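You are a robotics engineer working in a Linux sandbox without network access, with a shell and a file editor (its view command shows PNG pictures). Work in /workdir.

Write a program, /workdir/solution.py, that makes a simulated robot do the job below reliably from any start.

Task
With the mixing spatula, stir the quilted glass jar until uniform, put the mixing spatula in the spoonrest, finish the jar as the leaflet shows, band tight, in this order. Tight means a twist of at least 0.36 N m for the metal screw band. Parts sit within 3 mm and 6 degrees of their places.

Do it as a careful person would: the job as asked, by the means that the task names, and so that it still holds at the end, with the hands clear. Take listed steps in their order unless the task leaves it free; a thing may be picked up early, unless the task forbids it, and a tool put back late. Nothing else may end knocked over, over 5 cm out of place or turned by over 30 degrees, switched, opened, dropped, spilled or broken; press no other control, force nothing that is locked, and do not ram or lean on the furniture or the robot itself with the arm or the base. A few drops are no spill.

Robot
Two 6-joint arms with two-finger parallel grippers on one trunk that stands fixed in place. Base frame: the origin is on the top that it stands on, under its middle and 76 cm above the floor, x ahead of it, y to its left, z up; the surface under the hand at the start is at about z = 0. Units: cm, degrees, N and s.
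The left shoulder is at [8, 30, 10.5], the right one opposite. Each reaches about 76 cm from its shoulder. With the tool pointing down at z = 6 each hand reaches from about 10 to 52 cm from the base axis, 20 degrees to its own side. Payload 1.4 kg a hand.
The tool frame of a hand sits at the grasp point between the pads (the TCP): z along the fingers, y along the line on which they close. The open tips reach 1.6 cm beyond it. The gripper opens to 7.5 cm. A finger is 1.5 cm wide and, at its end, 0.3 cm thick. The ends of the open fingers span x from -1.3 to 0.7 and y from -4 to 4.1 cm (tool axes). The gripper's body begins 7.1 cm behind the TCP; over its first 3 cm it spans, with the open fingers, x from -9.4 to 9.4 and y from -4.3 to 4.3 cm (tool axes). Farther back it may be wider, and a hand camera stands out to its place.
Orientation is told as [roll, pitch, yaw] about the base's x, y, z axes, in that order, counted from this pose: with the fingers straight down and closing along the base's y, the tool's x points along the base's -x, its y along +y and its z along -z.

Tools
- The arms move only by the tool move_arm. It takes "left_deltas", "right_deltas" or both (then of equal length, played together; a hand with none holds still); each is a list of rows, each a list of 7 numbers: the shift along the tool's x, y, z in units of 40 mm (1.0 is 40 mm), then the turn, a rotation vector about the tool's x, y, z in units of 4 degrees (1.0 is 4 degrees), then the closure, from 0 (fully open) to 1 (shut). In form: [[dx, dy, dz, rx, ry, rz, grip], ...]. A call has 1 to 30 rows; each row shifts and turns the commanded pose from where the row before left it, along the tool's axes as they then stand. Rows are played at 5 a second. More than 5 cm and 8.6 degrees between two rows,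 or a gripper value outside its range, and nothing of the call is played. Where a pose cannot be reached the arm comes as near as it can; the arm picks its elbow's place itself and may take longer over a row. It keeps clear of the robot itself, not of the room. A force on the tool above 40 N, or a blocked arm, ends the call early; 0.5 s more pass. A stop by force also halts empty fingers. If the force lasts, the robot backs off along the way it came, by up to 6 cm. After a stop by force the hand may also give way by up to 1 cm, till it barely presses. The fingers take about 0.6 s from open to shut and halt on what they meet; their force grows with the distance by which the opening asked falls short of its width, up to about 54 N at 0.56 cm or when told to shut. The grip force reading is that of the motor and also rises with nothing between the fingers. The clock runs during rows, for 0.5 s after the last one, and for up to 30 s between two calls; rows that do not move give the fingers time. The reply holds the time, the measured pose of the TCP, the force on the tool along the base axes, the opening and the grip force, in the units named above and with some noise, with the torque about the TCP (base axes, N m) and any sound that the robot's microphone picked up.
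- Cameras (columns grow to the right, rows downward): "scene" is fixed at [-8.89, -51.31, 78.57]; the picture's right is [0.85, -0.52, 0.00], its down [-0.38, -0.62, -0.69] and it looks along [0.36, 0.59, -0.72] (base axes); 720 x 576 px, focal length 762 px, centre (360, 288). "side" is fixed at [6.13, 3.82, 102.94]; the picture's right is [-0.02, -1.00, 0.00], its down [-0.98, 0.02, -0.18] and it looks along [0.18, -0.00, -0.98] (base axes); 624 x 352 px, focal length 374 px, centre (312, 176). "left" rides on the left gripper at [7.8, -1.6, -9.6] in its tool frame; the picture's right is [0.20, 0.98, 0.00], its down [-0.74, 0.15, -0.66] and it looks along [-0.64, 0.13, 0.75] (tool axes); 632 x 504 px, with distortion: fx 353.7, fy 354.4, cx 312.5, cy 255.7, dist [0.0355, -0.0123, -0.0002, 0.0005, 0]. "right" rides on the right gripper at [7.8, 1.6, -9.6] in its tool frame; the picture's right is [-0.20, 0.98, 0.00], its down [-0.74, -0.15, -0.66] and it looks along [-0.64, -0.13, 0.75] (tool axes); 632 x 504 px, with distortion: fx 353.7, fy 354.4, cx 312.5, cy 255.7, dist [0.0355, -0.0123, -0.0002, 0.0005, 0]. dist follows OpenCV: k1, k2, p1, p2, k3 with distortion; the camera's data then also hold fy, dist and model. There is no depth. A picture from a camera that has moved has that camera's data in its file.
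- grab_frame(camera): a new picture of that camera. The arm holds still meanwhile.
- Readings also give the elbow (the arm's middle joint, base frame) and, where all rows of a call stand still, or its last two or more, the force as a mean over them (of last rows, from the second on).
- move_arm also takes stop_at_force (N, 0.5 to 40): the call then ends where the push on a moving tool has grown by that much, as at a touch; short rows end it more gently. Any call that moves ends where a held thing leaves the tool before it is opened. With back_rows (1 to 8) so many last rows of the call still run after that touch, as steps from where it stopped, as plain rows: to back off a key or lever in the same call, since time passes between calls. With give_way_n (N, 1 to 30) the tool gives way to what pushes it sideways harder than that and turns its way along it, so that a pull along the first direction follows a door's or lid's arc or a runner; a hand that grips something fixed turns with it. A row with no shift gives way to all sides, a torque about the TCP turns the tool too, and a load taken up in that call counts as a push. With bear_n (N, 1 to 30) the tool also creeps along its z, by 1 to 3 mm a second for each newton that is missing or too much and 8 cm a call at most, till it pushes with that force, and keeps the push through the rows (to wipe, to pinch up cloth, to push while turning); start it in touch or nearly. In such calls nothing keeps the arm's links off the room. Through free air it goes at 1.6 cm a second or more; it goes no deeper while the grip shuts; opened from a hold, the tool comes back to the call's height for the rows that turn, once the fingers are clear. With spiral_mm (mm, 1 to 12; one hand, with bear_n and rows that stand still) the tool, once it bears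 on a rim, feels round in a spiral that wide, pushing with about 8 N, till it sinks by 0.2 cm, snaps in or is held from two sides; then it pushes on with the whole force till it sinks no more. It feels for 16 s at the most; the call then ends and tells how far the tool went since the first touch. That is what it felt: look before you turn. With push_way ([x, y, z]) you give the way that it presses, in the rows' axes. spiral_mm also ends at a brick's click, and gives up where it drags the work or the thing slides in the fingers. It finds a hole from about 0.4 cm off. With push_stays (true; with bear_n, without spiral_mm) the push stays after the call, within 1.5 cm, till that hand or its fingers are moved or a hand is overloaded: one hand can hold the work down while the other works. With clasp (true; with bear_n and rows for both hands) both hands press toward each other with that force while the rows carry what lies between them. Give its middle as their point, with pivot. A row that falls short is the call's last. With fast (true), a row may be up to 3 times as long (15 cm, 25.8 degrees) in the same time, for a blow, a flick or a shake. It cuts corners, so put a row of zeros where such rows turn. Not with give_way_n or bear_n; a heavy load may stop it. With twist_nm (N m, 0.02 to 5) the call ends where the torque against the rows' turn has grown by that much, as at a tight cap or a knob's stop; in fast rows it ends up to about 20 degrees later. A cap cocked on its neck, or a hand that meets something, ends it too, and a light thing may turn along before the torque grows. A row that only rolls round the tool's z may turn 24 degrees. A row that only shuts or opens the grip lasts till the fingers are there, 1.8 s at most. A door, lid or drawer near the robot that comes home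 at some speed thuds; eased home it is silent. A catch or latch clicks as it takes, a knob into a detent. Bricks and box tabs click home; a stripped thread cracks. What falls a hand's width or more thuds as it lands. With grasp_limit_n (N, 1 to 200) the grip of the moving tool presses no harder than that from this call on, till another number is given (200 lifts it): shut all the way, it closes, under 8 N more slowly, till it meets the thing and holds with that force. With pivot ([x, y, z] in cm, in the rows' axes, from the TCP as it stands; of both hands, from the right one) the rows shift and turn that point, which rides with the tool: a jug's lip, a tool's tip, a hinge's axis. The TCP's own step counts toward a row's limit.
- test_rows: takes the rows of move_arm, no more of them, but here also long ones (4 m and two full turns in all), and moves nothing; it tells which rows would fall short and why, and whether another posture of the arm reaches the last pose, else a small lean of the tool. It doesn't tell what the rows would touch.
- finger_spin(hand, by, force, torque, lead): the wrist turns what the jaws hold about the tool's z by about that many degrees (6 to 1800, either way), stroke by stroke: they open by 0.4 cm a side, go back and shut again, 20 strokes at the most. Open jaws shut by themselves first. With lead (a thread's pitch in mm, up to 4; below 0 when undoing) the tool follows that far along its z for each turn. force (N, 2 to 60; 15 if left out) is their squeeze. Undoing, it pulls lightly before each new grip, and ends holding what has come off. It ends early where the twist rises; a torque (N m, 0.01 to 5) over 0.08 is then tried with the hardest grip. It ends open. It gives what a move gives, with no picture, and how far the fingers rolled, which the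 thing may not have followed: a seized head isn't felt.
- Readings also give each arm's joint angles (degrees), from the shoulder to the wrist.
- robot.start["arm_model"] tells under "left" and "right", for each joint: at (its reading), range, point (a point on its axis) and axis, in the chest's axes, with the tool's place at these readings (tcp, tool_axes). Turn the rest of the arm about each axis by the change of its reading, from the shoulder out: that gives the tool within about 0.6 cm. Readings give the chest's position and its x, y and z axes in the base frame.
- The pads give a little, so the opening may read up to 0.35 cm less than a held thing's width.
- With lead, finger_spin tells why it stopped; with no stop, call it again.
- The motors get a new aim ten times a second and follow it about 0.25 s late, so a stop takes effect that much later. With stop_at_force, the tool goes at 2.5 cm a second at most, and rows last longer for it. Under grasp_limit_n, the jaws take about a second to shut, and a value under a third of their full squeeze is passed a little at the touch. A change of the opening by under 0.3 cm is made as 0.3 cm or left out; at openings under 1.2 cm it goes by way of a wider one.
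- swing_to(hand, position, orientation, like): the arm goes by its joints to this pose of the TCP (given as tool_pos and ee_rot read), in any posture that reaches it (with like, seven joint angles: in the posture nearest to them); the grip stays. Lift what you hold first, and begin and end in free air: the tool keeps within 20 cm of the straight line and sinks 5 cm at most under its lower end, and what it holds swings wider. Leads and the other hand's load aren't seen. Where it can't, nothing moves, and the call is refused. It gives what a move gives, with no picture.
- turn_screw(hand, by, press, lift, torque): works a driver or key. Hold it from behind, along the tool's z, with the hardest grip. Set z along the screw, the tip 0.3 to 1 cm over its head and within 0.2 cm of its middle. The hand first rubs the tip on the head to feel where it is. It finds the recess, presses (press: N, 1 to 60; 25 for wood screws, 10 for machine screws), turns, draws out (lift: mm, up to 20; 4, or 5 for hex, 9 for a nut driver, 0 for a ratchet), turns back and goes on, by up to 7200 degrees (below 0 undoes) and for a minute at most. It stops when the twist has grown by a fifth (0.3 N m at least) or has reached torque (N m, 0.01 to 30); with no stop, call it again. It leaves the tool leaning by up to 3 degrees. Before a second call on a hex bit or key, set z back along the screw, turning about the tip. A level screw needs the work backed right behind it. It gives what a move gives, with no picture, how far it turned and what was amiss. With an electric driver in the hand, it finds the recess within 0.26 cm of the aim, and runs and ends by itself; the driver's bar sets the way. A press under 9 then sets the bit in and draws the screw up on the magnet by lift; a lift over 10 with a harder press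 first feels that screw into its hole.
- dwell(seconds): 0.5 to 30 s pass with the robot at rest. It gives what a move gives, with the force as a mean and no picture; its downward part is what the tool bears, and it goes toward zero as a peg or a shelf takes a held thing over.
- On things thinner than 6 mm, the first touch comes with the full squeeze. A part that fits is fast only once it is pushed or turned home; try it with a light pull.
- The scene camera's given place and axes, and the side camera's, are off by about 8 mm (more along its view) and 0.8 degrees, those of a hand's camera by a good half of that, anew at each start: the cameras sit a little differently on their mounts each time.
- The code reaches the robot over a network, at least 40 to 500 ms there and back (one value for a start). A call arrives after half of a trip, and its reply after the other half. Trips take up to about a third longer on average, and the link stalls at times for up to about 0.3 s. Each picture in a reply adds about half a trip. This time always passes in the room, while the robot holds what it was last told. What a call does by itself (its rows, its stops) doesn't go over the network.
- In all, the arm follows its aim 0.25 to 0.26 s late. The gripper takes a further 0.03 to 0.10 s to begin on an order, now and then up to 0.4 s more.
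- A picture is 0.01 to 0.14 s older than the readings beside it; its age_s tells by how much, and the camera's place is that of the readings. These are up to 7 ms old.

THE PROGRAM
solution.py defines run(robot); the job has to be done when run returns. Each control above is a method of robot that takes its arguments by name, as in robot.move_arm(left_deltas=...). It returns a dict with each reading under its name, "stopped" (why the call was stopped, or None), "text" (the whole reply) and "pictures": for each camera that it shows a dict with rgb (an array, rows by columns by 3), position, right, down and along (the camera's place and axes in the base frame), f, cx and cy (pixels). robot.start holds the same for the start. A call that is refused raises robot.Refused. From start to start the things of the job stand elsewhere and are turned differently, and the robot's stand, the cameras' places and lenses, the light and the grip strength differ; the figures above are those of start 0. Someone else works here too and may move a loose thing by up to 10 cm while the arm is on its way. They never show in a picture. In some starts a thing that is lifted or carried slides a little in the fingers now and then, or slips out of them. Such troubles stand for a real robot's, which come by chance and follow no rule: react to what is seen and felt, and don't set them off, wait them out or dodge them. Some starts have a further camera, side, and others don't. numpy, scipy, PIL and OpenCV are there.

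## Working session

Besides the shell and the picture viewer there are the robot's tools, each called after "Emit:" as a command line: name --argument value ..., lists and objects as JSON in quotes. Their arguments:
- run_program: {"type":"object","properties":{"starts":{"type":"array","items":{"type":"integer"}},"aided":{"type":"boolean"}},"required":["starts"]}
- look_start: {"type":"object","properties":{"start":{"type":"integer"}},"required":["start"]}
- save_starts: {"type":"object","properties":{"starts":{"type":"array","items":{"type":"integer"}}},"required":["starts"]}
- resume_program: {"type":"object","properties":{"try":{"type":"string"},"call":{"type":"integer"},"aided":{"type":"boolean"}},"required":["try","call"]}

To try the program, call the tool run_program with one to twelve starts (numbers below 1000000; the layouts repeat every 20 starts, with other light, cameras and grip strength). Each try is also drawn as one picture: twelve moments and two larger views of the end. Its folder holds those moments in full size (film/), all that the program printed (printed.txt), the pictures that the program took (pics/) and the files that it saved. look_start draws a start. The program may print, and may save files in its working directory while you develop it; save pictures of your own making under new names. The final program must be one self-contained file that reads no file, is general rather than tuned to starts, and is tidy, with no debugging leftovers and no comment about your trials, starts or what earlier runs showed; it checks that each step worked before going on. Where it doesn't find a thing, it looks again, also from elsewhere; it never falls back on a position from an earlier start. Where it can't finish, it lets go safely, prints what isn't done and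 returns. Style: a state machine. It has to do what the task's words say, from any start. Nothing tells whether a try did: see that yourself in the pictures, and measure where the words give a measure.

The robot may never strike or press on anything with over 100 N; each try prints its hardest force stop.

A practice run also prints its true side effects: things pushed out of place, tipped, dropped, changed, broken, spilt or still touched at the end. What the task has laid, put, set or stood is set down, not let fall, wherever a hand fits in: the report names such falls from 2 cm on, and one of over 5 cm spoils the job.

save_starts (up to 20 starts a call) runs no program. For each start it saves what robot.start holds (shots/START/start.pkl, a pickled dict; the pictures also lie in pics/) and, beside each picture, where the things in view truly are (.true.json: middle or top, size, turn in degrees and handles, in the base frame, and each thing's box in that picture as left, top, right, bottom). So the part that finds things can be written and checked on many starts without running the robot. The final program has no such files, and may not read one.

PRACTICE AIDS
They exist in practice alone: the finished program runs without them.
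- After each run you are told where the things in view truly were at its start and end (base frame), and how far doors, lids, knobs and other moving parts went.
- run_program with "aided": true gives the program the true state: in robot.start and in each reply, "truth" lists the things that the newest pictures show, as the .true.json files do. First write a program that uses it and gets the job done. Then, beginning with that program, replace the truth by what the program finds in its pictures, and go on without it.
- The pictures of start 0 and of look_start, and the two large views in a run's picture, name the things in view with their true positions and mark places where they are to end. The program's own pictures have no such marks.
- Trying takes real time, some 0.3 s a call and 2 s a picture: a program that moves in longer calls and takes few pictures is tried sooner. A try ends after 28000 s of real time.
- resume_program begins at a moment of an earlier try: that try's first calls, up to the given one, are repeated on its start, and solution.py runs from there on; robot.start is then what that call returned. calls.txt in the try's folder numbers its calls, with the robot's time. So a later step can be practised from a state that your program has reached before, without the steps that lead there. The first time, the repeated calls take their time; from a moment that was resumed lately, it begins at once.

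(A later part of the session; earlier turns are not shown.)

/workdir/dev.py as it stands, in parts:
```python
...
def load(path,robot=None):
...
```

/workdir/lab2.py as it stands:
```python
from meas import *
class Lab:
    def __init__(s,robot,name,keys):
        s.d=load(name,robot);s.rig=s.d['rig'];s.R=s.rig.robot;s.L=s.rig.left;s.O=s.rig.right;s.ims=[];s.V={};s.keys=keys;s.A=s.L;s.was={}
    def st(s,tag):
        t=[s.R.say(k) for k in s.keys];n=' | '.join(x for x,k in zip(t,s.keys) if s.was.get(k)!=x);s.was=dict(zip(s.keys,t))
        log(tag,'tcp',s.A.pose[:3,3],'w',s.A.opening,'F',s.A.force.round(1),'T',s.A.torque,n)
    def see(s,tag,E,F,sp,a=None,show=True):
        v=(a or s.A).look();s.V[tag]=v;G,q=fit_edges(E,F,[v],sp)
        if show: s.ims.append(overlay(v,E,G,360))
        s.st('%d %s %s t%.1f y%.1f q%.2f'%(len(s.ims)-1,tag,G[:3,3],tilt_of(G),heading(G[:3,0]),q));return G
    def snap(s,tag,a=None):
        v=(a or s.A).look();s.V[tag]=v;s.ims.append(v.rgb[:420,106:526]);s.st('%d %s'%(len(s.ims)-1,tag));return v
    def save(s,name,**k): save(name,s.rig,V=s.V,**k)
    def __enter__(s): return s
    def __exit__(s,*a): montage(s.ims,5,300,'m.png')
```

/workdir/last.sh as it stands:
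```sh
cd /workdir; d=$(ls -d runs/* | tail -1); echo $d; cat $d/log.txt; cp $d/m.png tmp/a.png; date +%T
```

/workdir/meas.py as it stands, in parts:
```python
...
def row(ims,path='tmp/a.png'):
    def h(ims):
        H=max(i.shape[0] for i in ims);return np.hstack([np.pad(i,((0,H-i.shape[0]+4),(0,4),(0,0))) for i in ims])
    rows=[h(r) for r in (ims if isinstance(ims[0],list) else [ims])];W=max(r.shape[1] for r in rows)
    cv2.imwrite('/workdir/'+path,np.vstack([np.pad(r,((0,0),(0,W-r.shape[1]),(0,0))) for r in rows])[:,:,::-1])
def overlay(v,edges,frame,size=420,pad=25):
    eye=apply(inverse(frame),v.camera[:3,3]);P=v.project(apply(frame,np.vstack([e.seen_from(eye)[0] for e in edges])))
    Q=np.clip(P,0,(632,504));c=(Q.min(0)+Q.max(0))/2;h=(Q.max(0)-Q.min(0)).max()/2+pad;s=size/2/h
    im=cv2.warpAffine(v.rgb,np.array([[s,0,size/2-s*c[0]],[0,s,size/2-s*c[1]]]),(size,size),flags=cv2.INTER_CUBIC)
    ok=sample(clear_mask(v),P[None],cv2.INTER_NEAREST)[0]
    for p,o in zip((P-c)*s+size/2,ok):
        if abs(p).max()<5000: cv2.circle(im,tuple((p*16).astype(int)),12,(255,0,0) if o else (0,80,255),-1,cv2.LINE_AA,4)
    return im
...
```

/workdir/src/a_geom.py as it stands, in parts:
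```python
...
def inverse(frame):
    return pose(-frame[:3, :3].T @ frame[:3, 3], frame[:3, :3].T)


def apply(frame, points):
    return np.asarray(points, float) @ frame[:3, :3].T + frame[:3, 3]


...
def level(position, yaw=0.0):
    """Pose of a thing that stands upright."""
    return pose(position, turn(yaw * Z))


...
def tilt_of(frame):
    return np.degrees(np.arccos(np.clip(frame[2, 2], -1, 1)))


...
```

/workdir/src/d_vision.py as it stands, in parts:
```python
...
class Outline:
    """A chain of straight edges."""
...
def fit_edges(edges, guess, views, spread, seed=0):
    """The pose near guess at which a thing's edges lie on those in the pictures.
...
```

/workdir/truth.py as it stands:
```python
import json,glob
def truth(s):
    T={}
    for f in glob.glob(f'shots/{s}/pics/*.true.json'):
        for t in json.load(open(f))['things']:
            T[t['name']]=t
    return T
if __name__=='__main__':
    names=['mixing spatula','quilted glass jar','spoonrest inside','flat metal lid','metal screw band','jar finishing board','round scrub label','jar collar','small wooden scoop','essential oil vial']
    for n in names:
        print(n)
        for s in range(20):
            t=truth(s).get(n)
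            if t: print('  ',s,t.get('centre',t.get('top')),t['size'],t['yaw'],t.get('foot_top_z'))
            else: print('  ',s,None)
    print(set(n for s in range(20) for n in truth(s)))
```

```bash
cd /workdir && bash last.sh
```

```text
runs/035_start8
0 shut tcp [40.85 30.43  5.23] w 0.05 F [-1.7 -0.2  0.3] T [-0.01 -0.01  0.  ] label [43.2, 30.9, 4.3] y-88.0 t1 | board [42.8, 20.1, 2.0] y-89.0 t0 | band [30.7, 5.5, 9.7] y-64.0 t0
1 rocked tcp [40.78 30.51  6.64] w 0.05 F [ 0.2 -0.2 -1. ] T [0.01 0.   0.  ] label [43.0, 31.1, 5.4] y-88.0 t20
2 held [42.22 30.21 12.1 ] t36.0 y1.7 q0.77 tcp [40.68 30.58 13.56] w 0.05 F [ 0.9 -0.3 -1.4] T [0.04 0.01 0.02] label [42.9, 31.1, 12.1] y-89.0 t24
saved labelover call 207
3 ownlab [30.37  5.14 10.2 ] t6.4 y-0.2 q0.86 tcp [28.29  5.62 11.01] w 0.05 F [0.4 0.3 0.2] T [ 0.02  0.02 -0.05] label [31.5, 6.1, 10.7] y-93.0 t5
4 ownband [30.78  5.02  8.79] t0.0 y0.0 q0.68 tcp [28.29  5.62 11.01] w 0.05 F [0.4 0.3 0.2] T [ 0.02  0.02 -0.05] label [31.5, 6.1, 10.8] y-93.0 t5
5 obslab [31.26  6.11 10.29] t6.4 y-0.2 q0.53 tcp [28.29  5.62 11.01] w 0.05 F [0.4 0.3 0.2] T [ 0.02  0.02 -0.05] label [31.5, 6.1, 10.8] y-93.0 t4
6 obsband [30.4   5.29  8.82] t0.0 y0.0 q0.53 tcp [28.29  5.62 11.01] w 0.05 F [0.4 0.3 0.2] T [ 0.02  0.02 -0.05] 
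7 down tcp [28.63  5.52 11.12] w 0.04 F [-0.5  0.1  3.9] T [0.01 0.05 0.  ] label [31.9, 6.0, 11.0] y-93.0 t3
8 open tcp [28.61  5.56 11.59] w 1.01 F [0.1 0.2 4.8] T [-0.02  0.06 -0.01] label [31.7, 6.0, 10.9] y-92.0 t9 | band [30.6, 5.5, 9.7] y-64.0 t1
9 away tcp [25.67  5.39 11.31] w 1.04 F [1.8 1.1 1.4] T [-0.02  0.02  0.01] label [28.9, 5.9, 10.8] y-93.0 t3 | band [29.3, 5.6, 10.0] y-65.0 t8
10 press tcp [31.52  4.75 12.48] w 0.04 F [-1.1  1.2  3.1] T [ 0.01 -0.03  0.01] label [33.4, 5.1, 11.1] y-89.0 t12 | band [32.8, 5.2, 10.0] y-61.0 t12
11 wipe tcp [29.94  4.75 12.38] w 0.04 F [-0.4 -2.5  2.6] T [-0.04 -0.04  0.  ] label [31.9, 5.1, 11.0] y-89.0 t4 | band [31.4, 5.2, 9.9] y-61.0 t4
12 wipe tcp [28.79  4.76 12.27] w 0.04 F [ 1.4 -1.3  1.4] T [-0.03  0.03 -0.02] label [30.9, 5.2, 10.8] y-89.0 t1 | band [30.6, 5.3, 9.7] y-61.0 t1
13 done tcp [26.59  5.12 13.64] w 0.04 F [-0.4  0.6 -3.3] T [ 0.01 -0.01  0.  ] label [28.5, 5.3, 11.9] y-92.0 t11 | band [28.0, 5.3, 10.7] y-64.0 t11
14 own tcp [26.59  5.12 13.64] w 0.04 F [-0.4  0.6 -3.3] T [ 0.01 -0.01  0.  ] label [28.5, 5.3, 11.9] y-93.0 t12 | band [28.0, 5.3, 10.6] y-64.0 t12
saved labelon call 229
20:38:34
```

View /workdir/tmp/a.png

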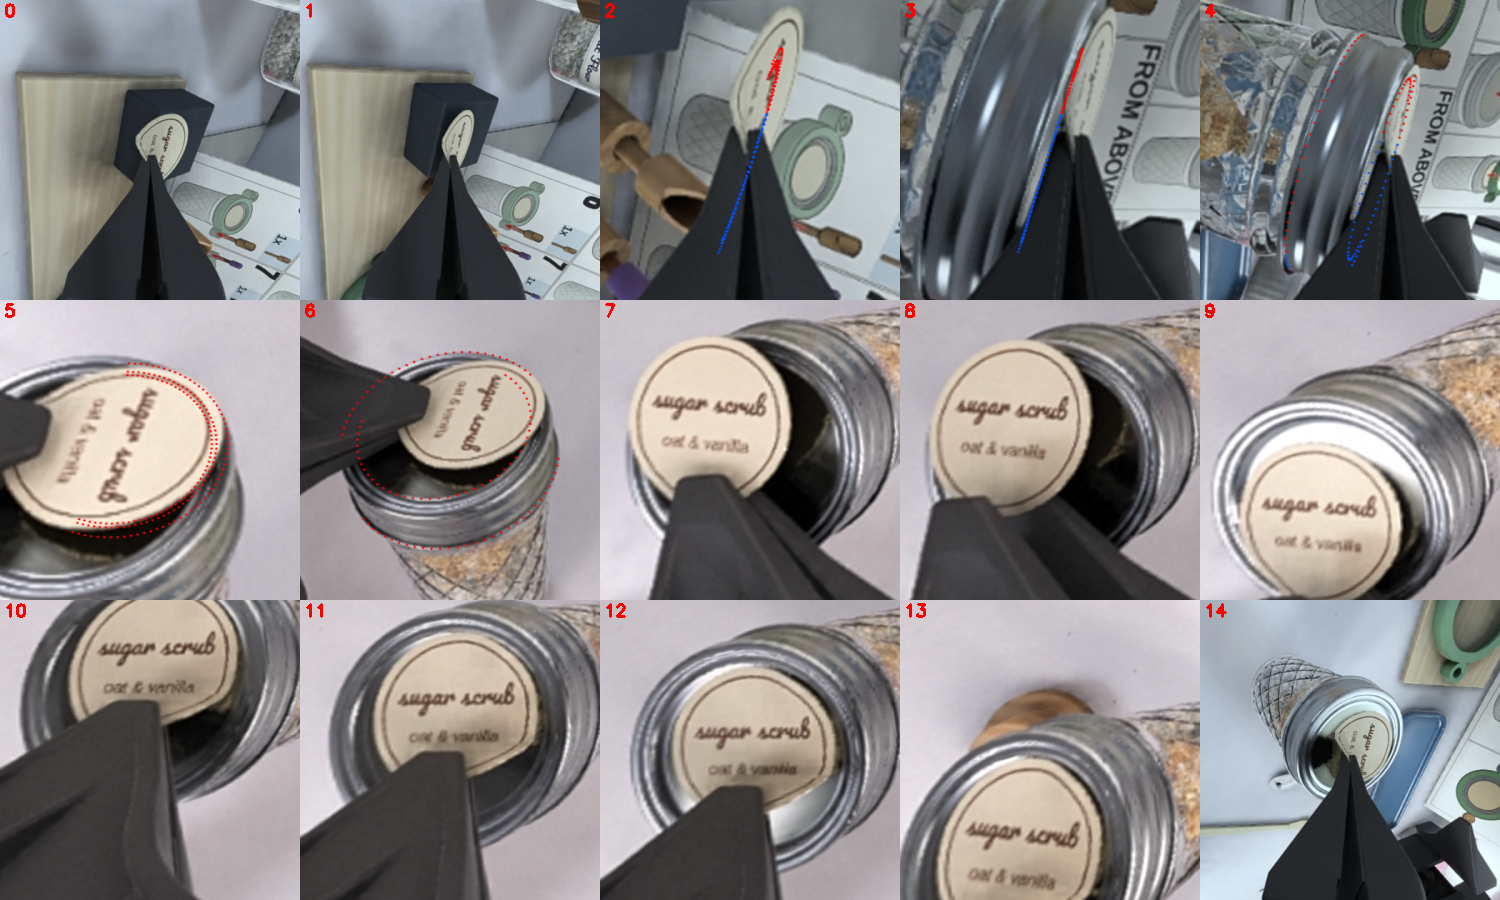

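```bash
cd /workdir && cp solution.py tmp/label3.py
cat > t.py <<'EOF'
from meas import *
d=load('035_start8/labelon');V=d['V'];L=d['rig'].left
o,w=V['obslab'],V['ownlab'];T=w.tool
FE=[Outline([(-1.7,.5,0),(-.5,.3,1.45),(.55,.3,1.5),(.75,.4,.9),(.85,.9,-1)])]
g=level([31.25,5.9,10.55],-3)
F,q=fit_edges(LABEL_FRONT,g,[o,w],[.2,.2,.2,4,6,0]);print(F[:3,3],tilt_of(F),q,apply(inverse(F),apply(T,(0,0,1.55))))
F1,q=fit_edges(LABEL_FRONT,g,[o],[.2,.2,.2,4,6,0]);print(F1[:3,3],tilt_of(F1),q,apply(inverse(F1),apply(T,(0,0,1.55))))
e=load('032_start8/labelheld');u=e['V']['in'];F2,q=fit_edges(LABEL,e['lab'],[u],[.2,.2,.2,0,0,0]);print(F2[:3,3],e['lab'][:3,3],q,apply(inverse(F2),apply(u.tool,(0,1.5,1.55))))
u=V['shut'];F3,q=fit_edges(LABEL_FRONT,e['lab'],[u],[.3,.2,.1,0,0,0]);print(F3[:3,3],q,apply(inverse(F3),apply(u.tool,(0,0,1.55))))
row([overlay(o,FE,T,380,60),overlay(o,LABEL_FRONT,F,380,40),overlay(w,LABEL_FRONT,F,380),overlay(u,LABEL_FRONT,F3,380)])
EOF
python t.py
```

```text
[31.23  5.86 10.6 ] 4.161120850189995 0.7355795534203695 [-1.43 -0.19  0.09]
[31.22  5.88 10.61] 3.041588770422469 0.8355678247113361 [-1.42 -0.21  0.06]
[42.38 30.74  3.71] [42.35 30.7   3.71] 0.8106990749647699 [-0.63 -0.03  0.33]
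[42.81 30.78  3.82] 0.9264991623785721 [-0.98 -0.14  0.23]
```

View /workdir/tmp/a.png

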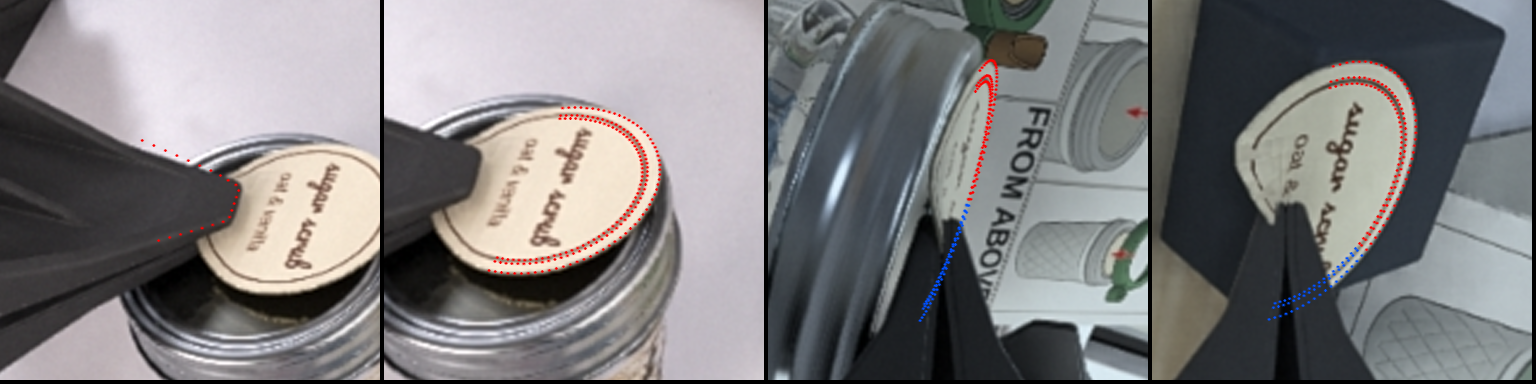

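```bash
cd /workdir && ls && wc -l src/*.py dev.py dry.py lab2.py hands.py meas.py
```

```text
__pycache__
design.py
dev.py
dry.py
fit2.py
fitkin.py
hands.py
kin.py
lab.py
lab2.py
last.sh
meas.py
mixlab.py
mont.py
pics
runs
sfm.py
shots
solution.py
src
start0
t.py
t_calib.py
tips.py
tmp
truth.py
   95 src/a_geom.py
  322 src/b_arm.py
  108 src/c_calib.py
  187 src/d_vision.py
    5 src/e_things.py
   57 dev.py
   28 dry.py
   16 lab2.py
   27 hands.py
   54 meas.py
  899 total
```

```bash
cd /workdir && cat src/a_geom.py src/b_arm.py
```

```text
"""Stir a sugar scrub, then close and dress its jar as the leaflet shows.

Units are cm, degrees, N and N m. A pose is a 4 x 4 matrix in the base frame.
"""
import itertools

import cv2
import numpy as np
from scipy import ndimage
from scipy.optimize import least_squares
from scipy.spatial.transform import Rotation

X, Y, Z = np.eye(3)
DOWN = np.diag([-1.0, 1.0, -1.0])


class StepFailed(Exception):
    """A step did not work; the state machine may try it again."""


class Stopped(StepFailed):
    """The robot ended a move early."""


# ---------------------------------------------------------------- geometry

def unit(v):
    v = np.asarray(v, float)
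    return v / np.maximum(np.linalg.norm(v, axis=-1, keepdims=True), 1e-12)


def turn(vector):
    """Rotation matrix of a rotation vector."""
    return cv2.Rodrigues(np.radians(np.asarray(vector, float)))[0]


def turn_vector(matrix):
    return Rotation.from_matrix(matrix[:3, :3]).as_rotvec(degrees=True)


def pose(position=(0, 0, 0), rotation=np.eye(3)):
    result = np.eye(4)
    result[:3, :3], result[:3, 3] = rotation, position
    return result


def inverse(frame):
    return pose(-frame[:3, :3].T @ frame[:3, 3], frame[:3, :3].T)


def apply(frame, points):
    return np.asarray(points, float) @ frame[:3, :3].T + frame[:3, 3]


def shifted(frame, shift):
    return pose(frame[:3, 3] + shift, frame[:3, :3])


def level(position, yaw=0.0):
    """Pose of a thing that stands upright."""
    return pose(position, turn(yaw * Z))


def hand_turn(yaw, lean=0.0):
    """Tool rotation: fingers down, leant forward by lean, then turned by yaw."""
    return turn(yaw * Z) @ turn(-lean * Y) @ DOWN


def heading(v):
    return np.degrees(np.arctan2(v[1], v[0]))


def direction(yaw):
    return turn(yaw * Z) @ X


def wrap(angle):
    return (angle + 180) % 360 - 180


def tilt_of(frame):
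    return np.degrees(np.arccos(np.clip(frame[2, 2], -1, 1)))


def gap(a, b):
    """Distance and angle between two poses."""
    return (np.linalg.norm(a[:3, 3] - b[:3, 3]),
            np.linalg.norm(turn_vector(a[:3, :3].T @ b[:3, :3])))


def blend(a, b, share):
    twist = turn_vector(a[:3, :3].T @ b[:3, :3])
    return pose(a[:3, 3] + share * (b[:3, 3] - a[:3, 3]), a[:3, :3] @ turn(share * twist))


# ---------------------------------------------------------------- the robot

JOINTS = [0, 1, 3, 4, 5, 6]          # the readings also list a joint that cannot move
FULL_OPENING = 7.5
FRICTION = np.array([0.28, 0.62, 0.42, 0.42, 0.48, 0.45])   # how far a joint trails its aim
FLEX = np.array([0, 0.04, 0.04, 0.45, 0.6, 0.6])            # sag per N m of weight
PLAY = np.array([0.13, 0.025, 0.01, 0.01, 0.03, 0.035])     # slack behind each motor
STIFFNESS = np.array([80, 80, 80, 10, 10, 10])              # N m per radian
SHOULDER, WRIST = np.array([[0, 1, 0, 0, 0, 0], [0, 0, 0, 1, 1, 1]])
LINK_MASSES = np.array([0, 1.4, 1.0, 0.46, 0.35, 0.6])
HAND_CENTRE = (-3.4, 0, -10)
FINGERTIPS = np.array([[0.4, -4.0, 1.64], [0.4, 4.0, 1.64]])


class Chain:
    """Kinematics of one arm."""

    def __init__(self, start, side):
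        model = start["arm_model"][side]
        chest = pose(start["chest position"], np.array(start["chest axes"]).T)
        self.home = np.array(model["at"])[JOINTS]
        self.low, self.high = np.array(model["range"])[JOINTS].T
        self.points = apply(chest, np.array(model["point"])[JOINTS])
        self.axes = unit(np.array(model["axis"])[JOINTS] @ chest[:3, :3].T)
        axes = Rotation.from_matrix(chest[:3, :3] @ np.array(model["tool_axes"]).T).as_matrix()
        self.tool = pose(apply(chest, model["tcp"]), axes)

    def frames(self, joints):
        """Tool pose, and a point on and the direction of each joint's axis."""
        rotation, shift = np.eye(3), np.zeros(3)
        points, axes = [], []
        for point, axis, angle in zip(self.points, self.axes, joints - self.home):
            points.append(rotation @ point + shift)
            axes.append(rotation @ axis)
            rotation = rotation @ turn(axis * angle)
            shift = points[-1] - rotation @ point
        return pose(shift, rotation) @ self.tool, np.array(points), np.array(axes)

    def forward(self, joints):
        return self.frames(joints)[0]

    def solve(self, goal, seed):
        """Joint angles near seed for a tool pose, whatever their limits, or None."""
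        joints = np.array(seed, float)
        for _ in range(60):
            tool, points, axes = self.frames(joints)
            twist = cv2.Rodrigues(goal[:3, :3] @ tool[:3, :3].T)[0].ravel()
            error = np.r_[goal[:3, 3] - tool[:3, 3], 15 * twist]
            if np.linalg.norm(error) < 1e-3:
                return joints
            jacobian = np.vstack([np.cross(axes, tool[:3, 3] - points).T, 15 * axes.T])
            step = np.degrees(np.linalg.solve(jacobian.T @ jacobian + 0.1 * np.eye(6),
                                              jacobian.T @ error))
            joints += step * min(1, 20 / np.abs(step).max())
        return None

    def margin(self, joints):
        """Distance to the nearest joint limit."""
        if joints is None:
            return -np.inf
        return np.minimum(joints - self.low, self.high - joints).min()

    def sag(self, joints):
        """How far the links' weight bends each joint beyond its reading."""
        tool, points, axes = self.frames(joints)
        centres = np.vstack([(points[:4] + points[1:5]) / 2, points[5], apply(tool, HAND_CENTRE)])
        weights = np.outer(LINK_MASSES, -0.0981 * Z)
        torques = [np.cross(centres[j:] - points[j], weights[j:]).sum(0) @ axes[j]
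                   for j in range(6)]
        return FLEX * torques


class View:
    """A picture with the pose of its camera."""

    def __init__(self, picture, camera):
        self.rgb = np.ascontiguousarray(picture["rgb"], np.uint8)
        self.grey = cv2.cvtColor(self.rgb, cv2.COLOR_RGB2GRAY)
        self.focal = np.array([picture["f"], picture.get("fy", picture["f"])], float)
        self.centre = np.array([picture["cx"], picture["cy"]], float)
        self.distortion = np.array(picture.get("dist", np.zeros(5)), float)
        self.camera = camera
        self.joints = self.tool = self.opening = None

    def project(self, points):
        local = apply(inverse(self.camera), points)
        xy = np.clip(local[..., :2] / np.maximum(local[..., 2:], 0.01), -30, 30)
        r2 = np.minimum((xy * xy).sum(-1, keepdims=True), 2)
        k1, k2 = self.distortion[:2]
        return xy * (1 + k1 * r2 + k2 * r2 * r2) * self.focal + self.centre

    def local_rays(self, pixels):
        """Unit directions of pixels in the camera's own axes."""
        raw = (np.asarray(pixels, float).reshape(-1, 1, 2) - self.centre) / self.focal
        xy = cv2.undistortPoints(raw, np.eye(3), self.distortion).reshape(-1, 2)
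        return unit(np.c_[xy, np.ones(len(xy))])


def stated_camera(picture):
    axes = np.array([picture["right"], picture["down"], picture["along"]], float).T
    return pose(picture["position"], Rotation.from_matrix(axes).as_matrix())


class Arm:
    """One arm, steered in true (calibrated) poses, with its joints' friction fed forward."""

    def __init__(self, rig, side):
        start = rig.robot.start
        self.rig, self.side = rig, side
        self.chain = Chain(start, side)
        self.base = self.chain.points[0]
        self.stated_mount = inverse(self.chain.tool) @ stated_camera(start["pictures"][side])
        self.mount, self.offsets, self.support = self.stated_mount, np.zeros(6), 0
        self.joints = self.goal = self.chain.home      # read and wanted joint angles
        self.lead = np.zeros(6)                        # the motors' aim is goal + lead
        self.slack = np.zeros(6)
        self.aim = None                                # the commanded pose, where known
        self.bearing, self.bearing_point = 0.0, Z      # a downward push, and where it acts
        self.closure = 0.0
        self.note(start)

    def note(self, reply):
        """Take in the readings of a reply."""
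        def reading(name):
            return np.array(reply[f"{self.side}_{name}"], float)

        rotation = Rotation.from_euler("xyz", reading("ee_rot"), degrees=True).as_matrix() @ DOWN
        coarse = reading("joint angles")[JOINTS]
        fine = self.chain.solve(pose(reading("tool_pos"), rotation), coarse)
        joints = coarse if fine is None else fine
        self.slack = np.clip(self.slack + joints - self.joints, -PLAY, PLAY)
        self.joints = joints
        self.force = reading("mean force" if f"{self.side}_mean force" in reply else "wrist_force")
        self.torque = reading("wrist_torque")
        self.opening = float(reading("grip_width"))

    def true_pose(self, joints):
        return self.chain.forward(joints + self.chain.sag(joints) + self.offsets)

    @property
    def pose(self):
        return self.true_pose(self.joints - self.slack)

    @property
    def target(self):
        return self.true_pose(self.goal)

    def joints_for(self, tool, seed=None):
        """Readings at which the hand truly has this pose, or None."""
        if seed is None:
            swivel = heading(tool[:3, 3] - self.base) * self.chain.axes[0, 2]
            seed = np.array([swivel, 15, 90, 55, 90, 0])
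        joints = self.chain.solve(tool, seed + self.offsets)
        if joints is None:
            return None
        joints[5] = wrap(joints[5])
        return joints - self.offsets - self.chain.sag(joints)

    def margin(self, *tools):
        """Least room to a joint limit over a run of poses."""
        least, joints = np.inf, None
        for tool in tools:
            joints = self.joints_for(tool, joints)
            least = min(least, self.chain.margin(joints))
        return least

    def anchor(self):
        """Give the motors an aim that is known again: where the arm stands."""
        joints = np.clip(self.joints, self.chain.low + 1, self.chain.high - 1)
        tool = self.chain.forward(joints)
        angles = Rotation.from_matrix(tool[:3, :3] @ DOWN).as_euler("xyz", degrees=True)
        try:
            self.rig.call("swing_to", hand=self.side, position=tool[:3, 3].tolist(),
                          orientation=angles.tolist(), like=np.insert(joints, 2, 0).tolist())
            self.aim = tool
        except self.rig.robot.Refused:
            self.aim = None
        self.goal, self.lead, self.bearing = joints, np.zeros(6), 0.0

    def play(self, path, still=0, **options):
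        """Run through joint angles, one row each, then stand for some rows."""
        if self.aim is None:
            self.anchor()
        if self.aim is None:
            self.aim = self.chain.forward(self.goal)
        path = list(path) + [path[-1] if len(path) else self.goal] * still
        for first in range(0, len(path), 30):
            rows = []
            for goal in path[first:first + 30]:
                lead = self.lead + 5 * (goal - self.goal)
                reach = FRICTION + PLAY
                lead = np.clip(lead, np.minimum(self.lead, -reach), np.maximum(self.lead, reach))
                self.slack = np.clip(self.slack + goal - self.goal, -PLAY, PLAY)
                self.joints = self.joints + goal - self.goal
                rows.append(self.row(goal, lead))
            self.send(rows, **options)

    def row(self, goal, lead):
        """The row to a new aim. The robot rounds rows, so the rest is carried over."""
        torques = self.levers(goal, self.bearing_point) @ Z * -self.bearing / 100
        aim = np.clip(goal + lead + np.degrees(torques / STIFFNESS),
                      self.chain.low + 0.3, self.chain.high - 0.3)
        self.goal, self.lead = goal, lead
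        step = inverse(self.aim) @ self.chain.forward(aim)
        shift, twist = step[:3, 3].round(2), turn_vector(step).round(2)
        self.aim = self.aim @ pose(shift, turn(twist))
        return [*(shift / 4).tolist(), *(twist / 4).tolist(), self.closure]

    def send(self, rows, **options):
        try:
            reply = self.rig.call("move_arm", **{f"{self.side}_deltas": rows}, **options)
        except self.rig.robot.Refused as refusal:
            self.anchor()
            raise StepFailed(f"a move of the {self.side} arm was refused: {refusal}")
        if reply["stopped"] or any("out of reach" in key for key in reply):
            self.anchor()
            raise Stopped(f"the {self.side} arm stopped: {reply['stopped'] or 'out of reach'}")

    def swing(self, *postures, pace=1.0, still=0):
        """Go through postures on straight lines in joint space."""
        if min(self.chain.margin(posture) for posture in postures) < 0:
            raise StepFailed(f"the {self.side} arm cannot take the posture it needs")
        path, last = [], self.goal
        for posture in np.array(postures, float):
            samples = [self.chain.forward(q) for q in np.linspace(last, posture, 9)]
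            length, angle = 8 * np.max([gap(a, b) for a, b in zip(samples, samples[1:])], 0)
            count = int(max(length / 2.8, angle / 6, np.abs(posture - last).max() / 8) / pace) + 1
            path += list(np.linspace(last, posture, count + 1)[1:])
            last = posture
        self.play(path, still)

    def follow(self, tools, still=0):
        """Run through tool poses, one row each."""
        path, joints = [], self.goal
        for tool in tools:
            joints = self.joints_for(tool, joints)
            if self.chain.margin(joints) < 0:
                raise StepFailed(f"the {self.side} hand cannot reach {tool[:3, 3].round(1)}")
            path.append(joints)
        self.play(path, still)

    def move(self, *tools, speed=10.0, still=0):
        """Go through tool poses on straight lines, at speed cm a second."""
        path, last = [], self.target
        for tool in tools:
            length, angle = gap(last, tool)
            count = int(max(5 * length / speed, angle / min(6, 2 + speed / 2))) + 1
            path += [blend(last, tool, (k + 1) / count) for k in range(count)]
            last = tool
        self.follow(path, still)

    def shift(self, by, speed=6.0, still=0):
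        self.move(shifted(self.target, by), speed=speed, still=still)

    def settle(self, tool, point=(0, 0, 1), within=0.05, tries=8):
        """Bring a point of the tool exactly over its place at the given pose.

        Only the wrist moves. It backs off and comes again each time, since a
        sticking joint does not follow a small change of its aim.
        """
        wanted, overshoot = apply(tool, point), np.zeros(6)
        for count in range(tries):
            error = (wanted - apply(self.pose, point))[:2]
            if np.linalg.norm(error) < within * (1 + count / 12):
                break
            levers = np.radians(self.levers(self.joints, point))[3:, :2]
            change = np.linalg.solve(levers @ levers.T + 0.002 * np.eye(3), levers @ error)
            goal = self.joints + np.r_[0, 0, 0, np.clip(change, -2, 2)]
            back, forth = -WRIST * (FRICTION + 0.6), WRIST * (0.8 * FRICTION - overshoot)
            self.send([self.row(goal, lead) for lead in (back, back, forth)])
            overshoot += (self.joints - goal) / (count + 2)
        self.goal, self.lead = self.joints, self.goal + self.lead - self.joints

    def dip(self, depth, point=(0, 0, 1)):
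        """Lower a point of the tool by the shoulder alone; the other joints stay stuck."""
        angle = -depth / np.radians(self.levers(self.joints, point))[1, 2]
        goals = np.linspace(self.joints, self.joints + SHOULDER * angle, int(depth / 0.2) + 3)
        self.send([self.row(goal, SHOULDER * FRICTION) for goal in [*goals, goals[-1], goals[-1]]])

    def press(self, force, point=(0, 0, 1)):
        """Bear straight down on what a point of the tool touches."""
        self.bearing_point = point
        rows = []
        for self.bearing in np.linspace(self.bearing, force, int(abs(force - self.bearing) / 4) + 2):
            rows.append(self.row(self.goal, self.lead))
        self.send(rows + [self.row(self.goal, self.lead) for _ in range(3)])

    def levers(self, joints, point):
        """How a point of the tool moves for a radian of each joint."""
        tool, points, axes = self.chain.frames(joints + self.offsets)
        return np.cross(axes, apply(tool, point) - points)

    def open(self, width=FULL_OPENING):
        self.closure = float(np.clip(1 - width / FULL_OPENING, 0, 1))
        self.play([], still=2)

    def shut(self, force):
        self.closure = 1.0
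        self.play([], still=4, grasp_limit_n=force)

    def look(self):
        picture = self.rig.robot.grab_frame(camera=self.side)["pictures"][self.side]
        view = View(picture, self.pose @ self.mount)
        view.tool, view.opening = self.pose, self.opening
        view.joints = self.joints - self.slack + self.chain.sag(self.joints)
        return view


class Rig:
    """The robot with its two arms."""

    def __init__(self, robot):
        self.robot = robot
        self.left, self.right = Arm(self, "left"), Arm(self, "right")

    def call(self, name, **arguments):
        reply = getattr(self.robot, name)(**arguments)
        self.left.note(reply)
        self.right.note(reply)
        return reply
```

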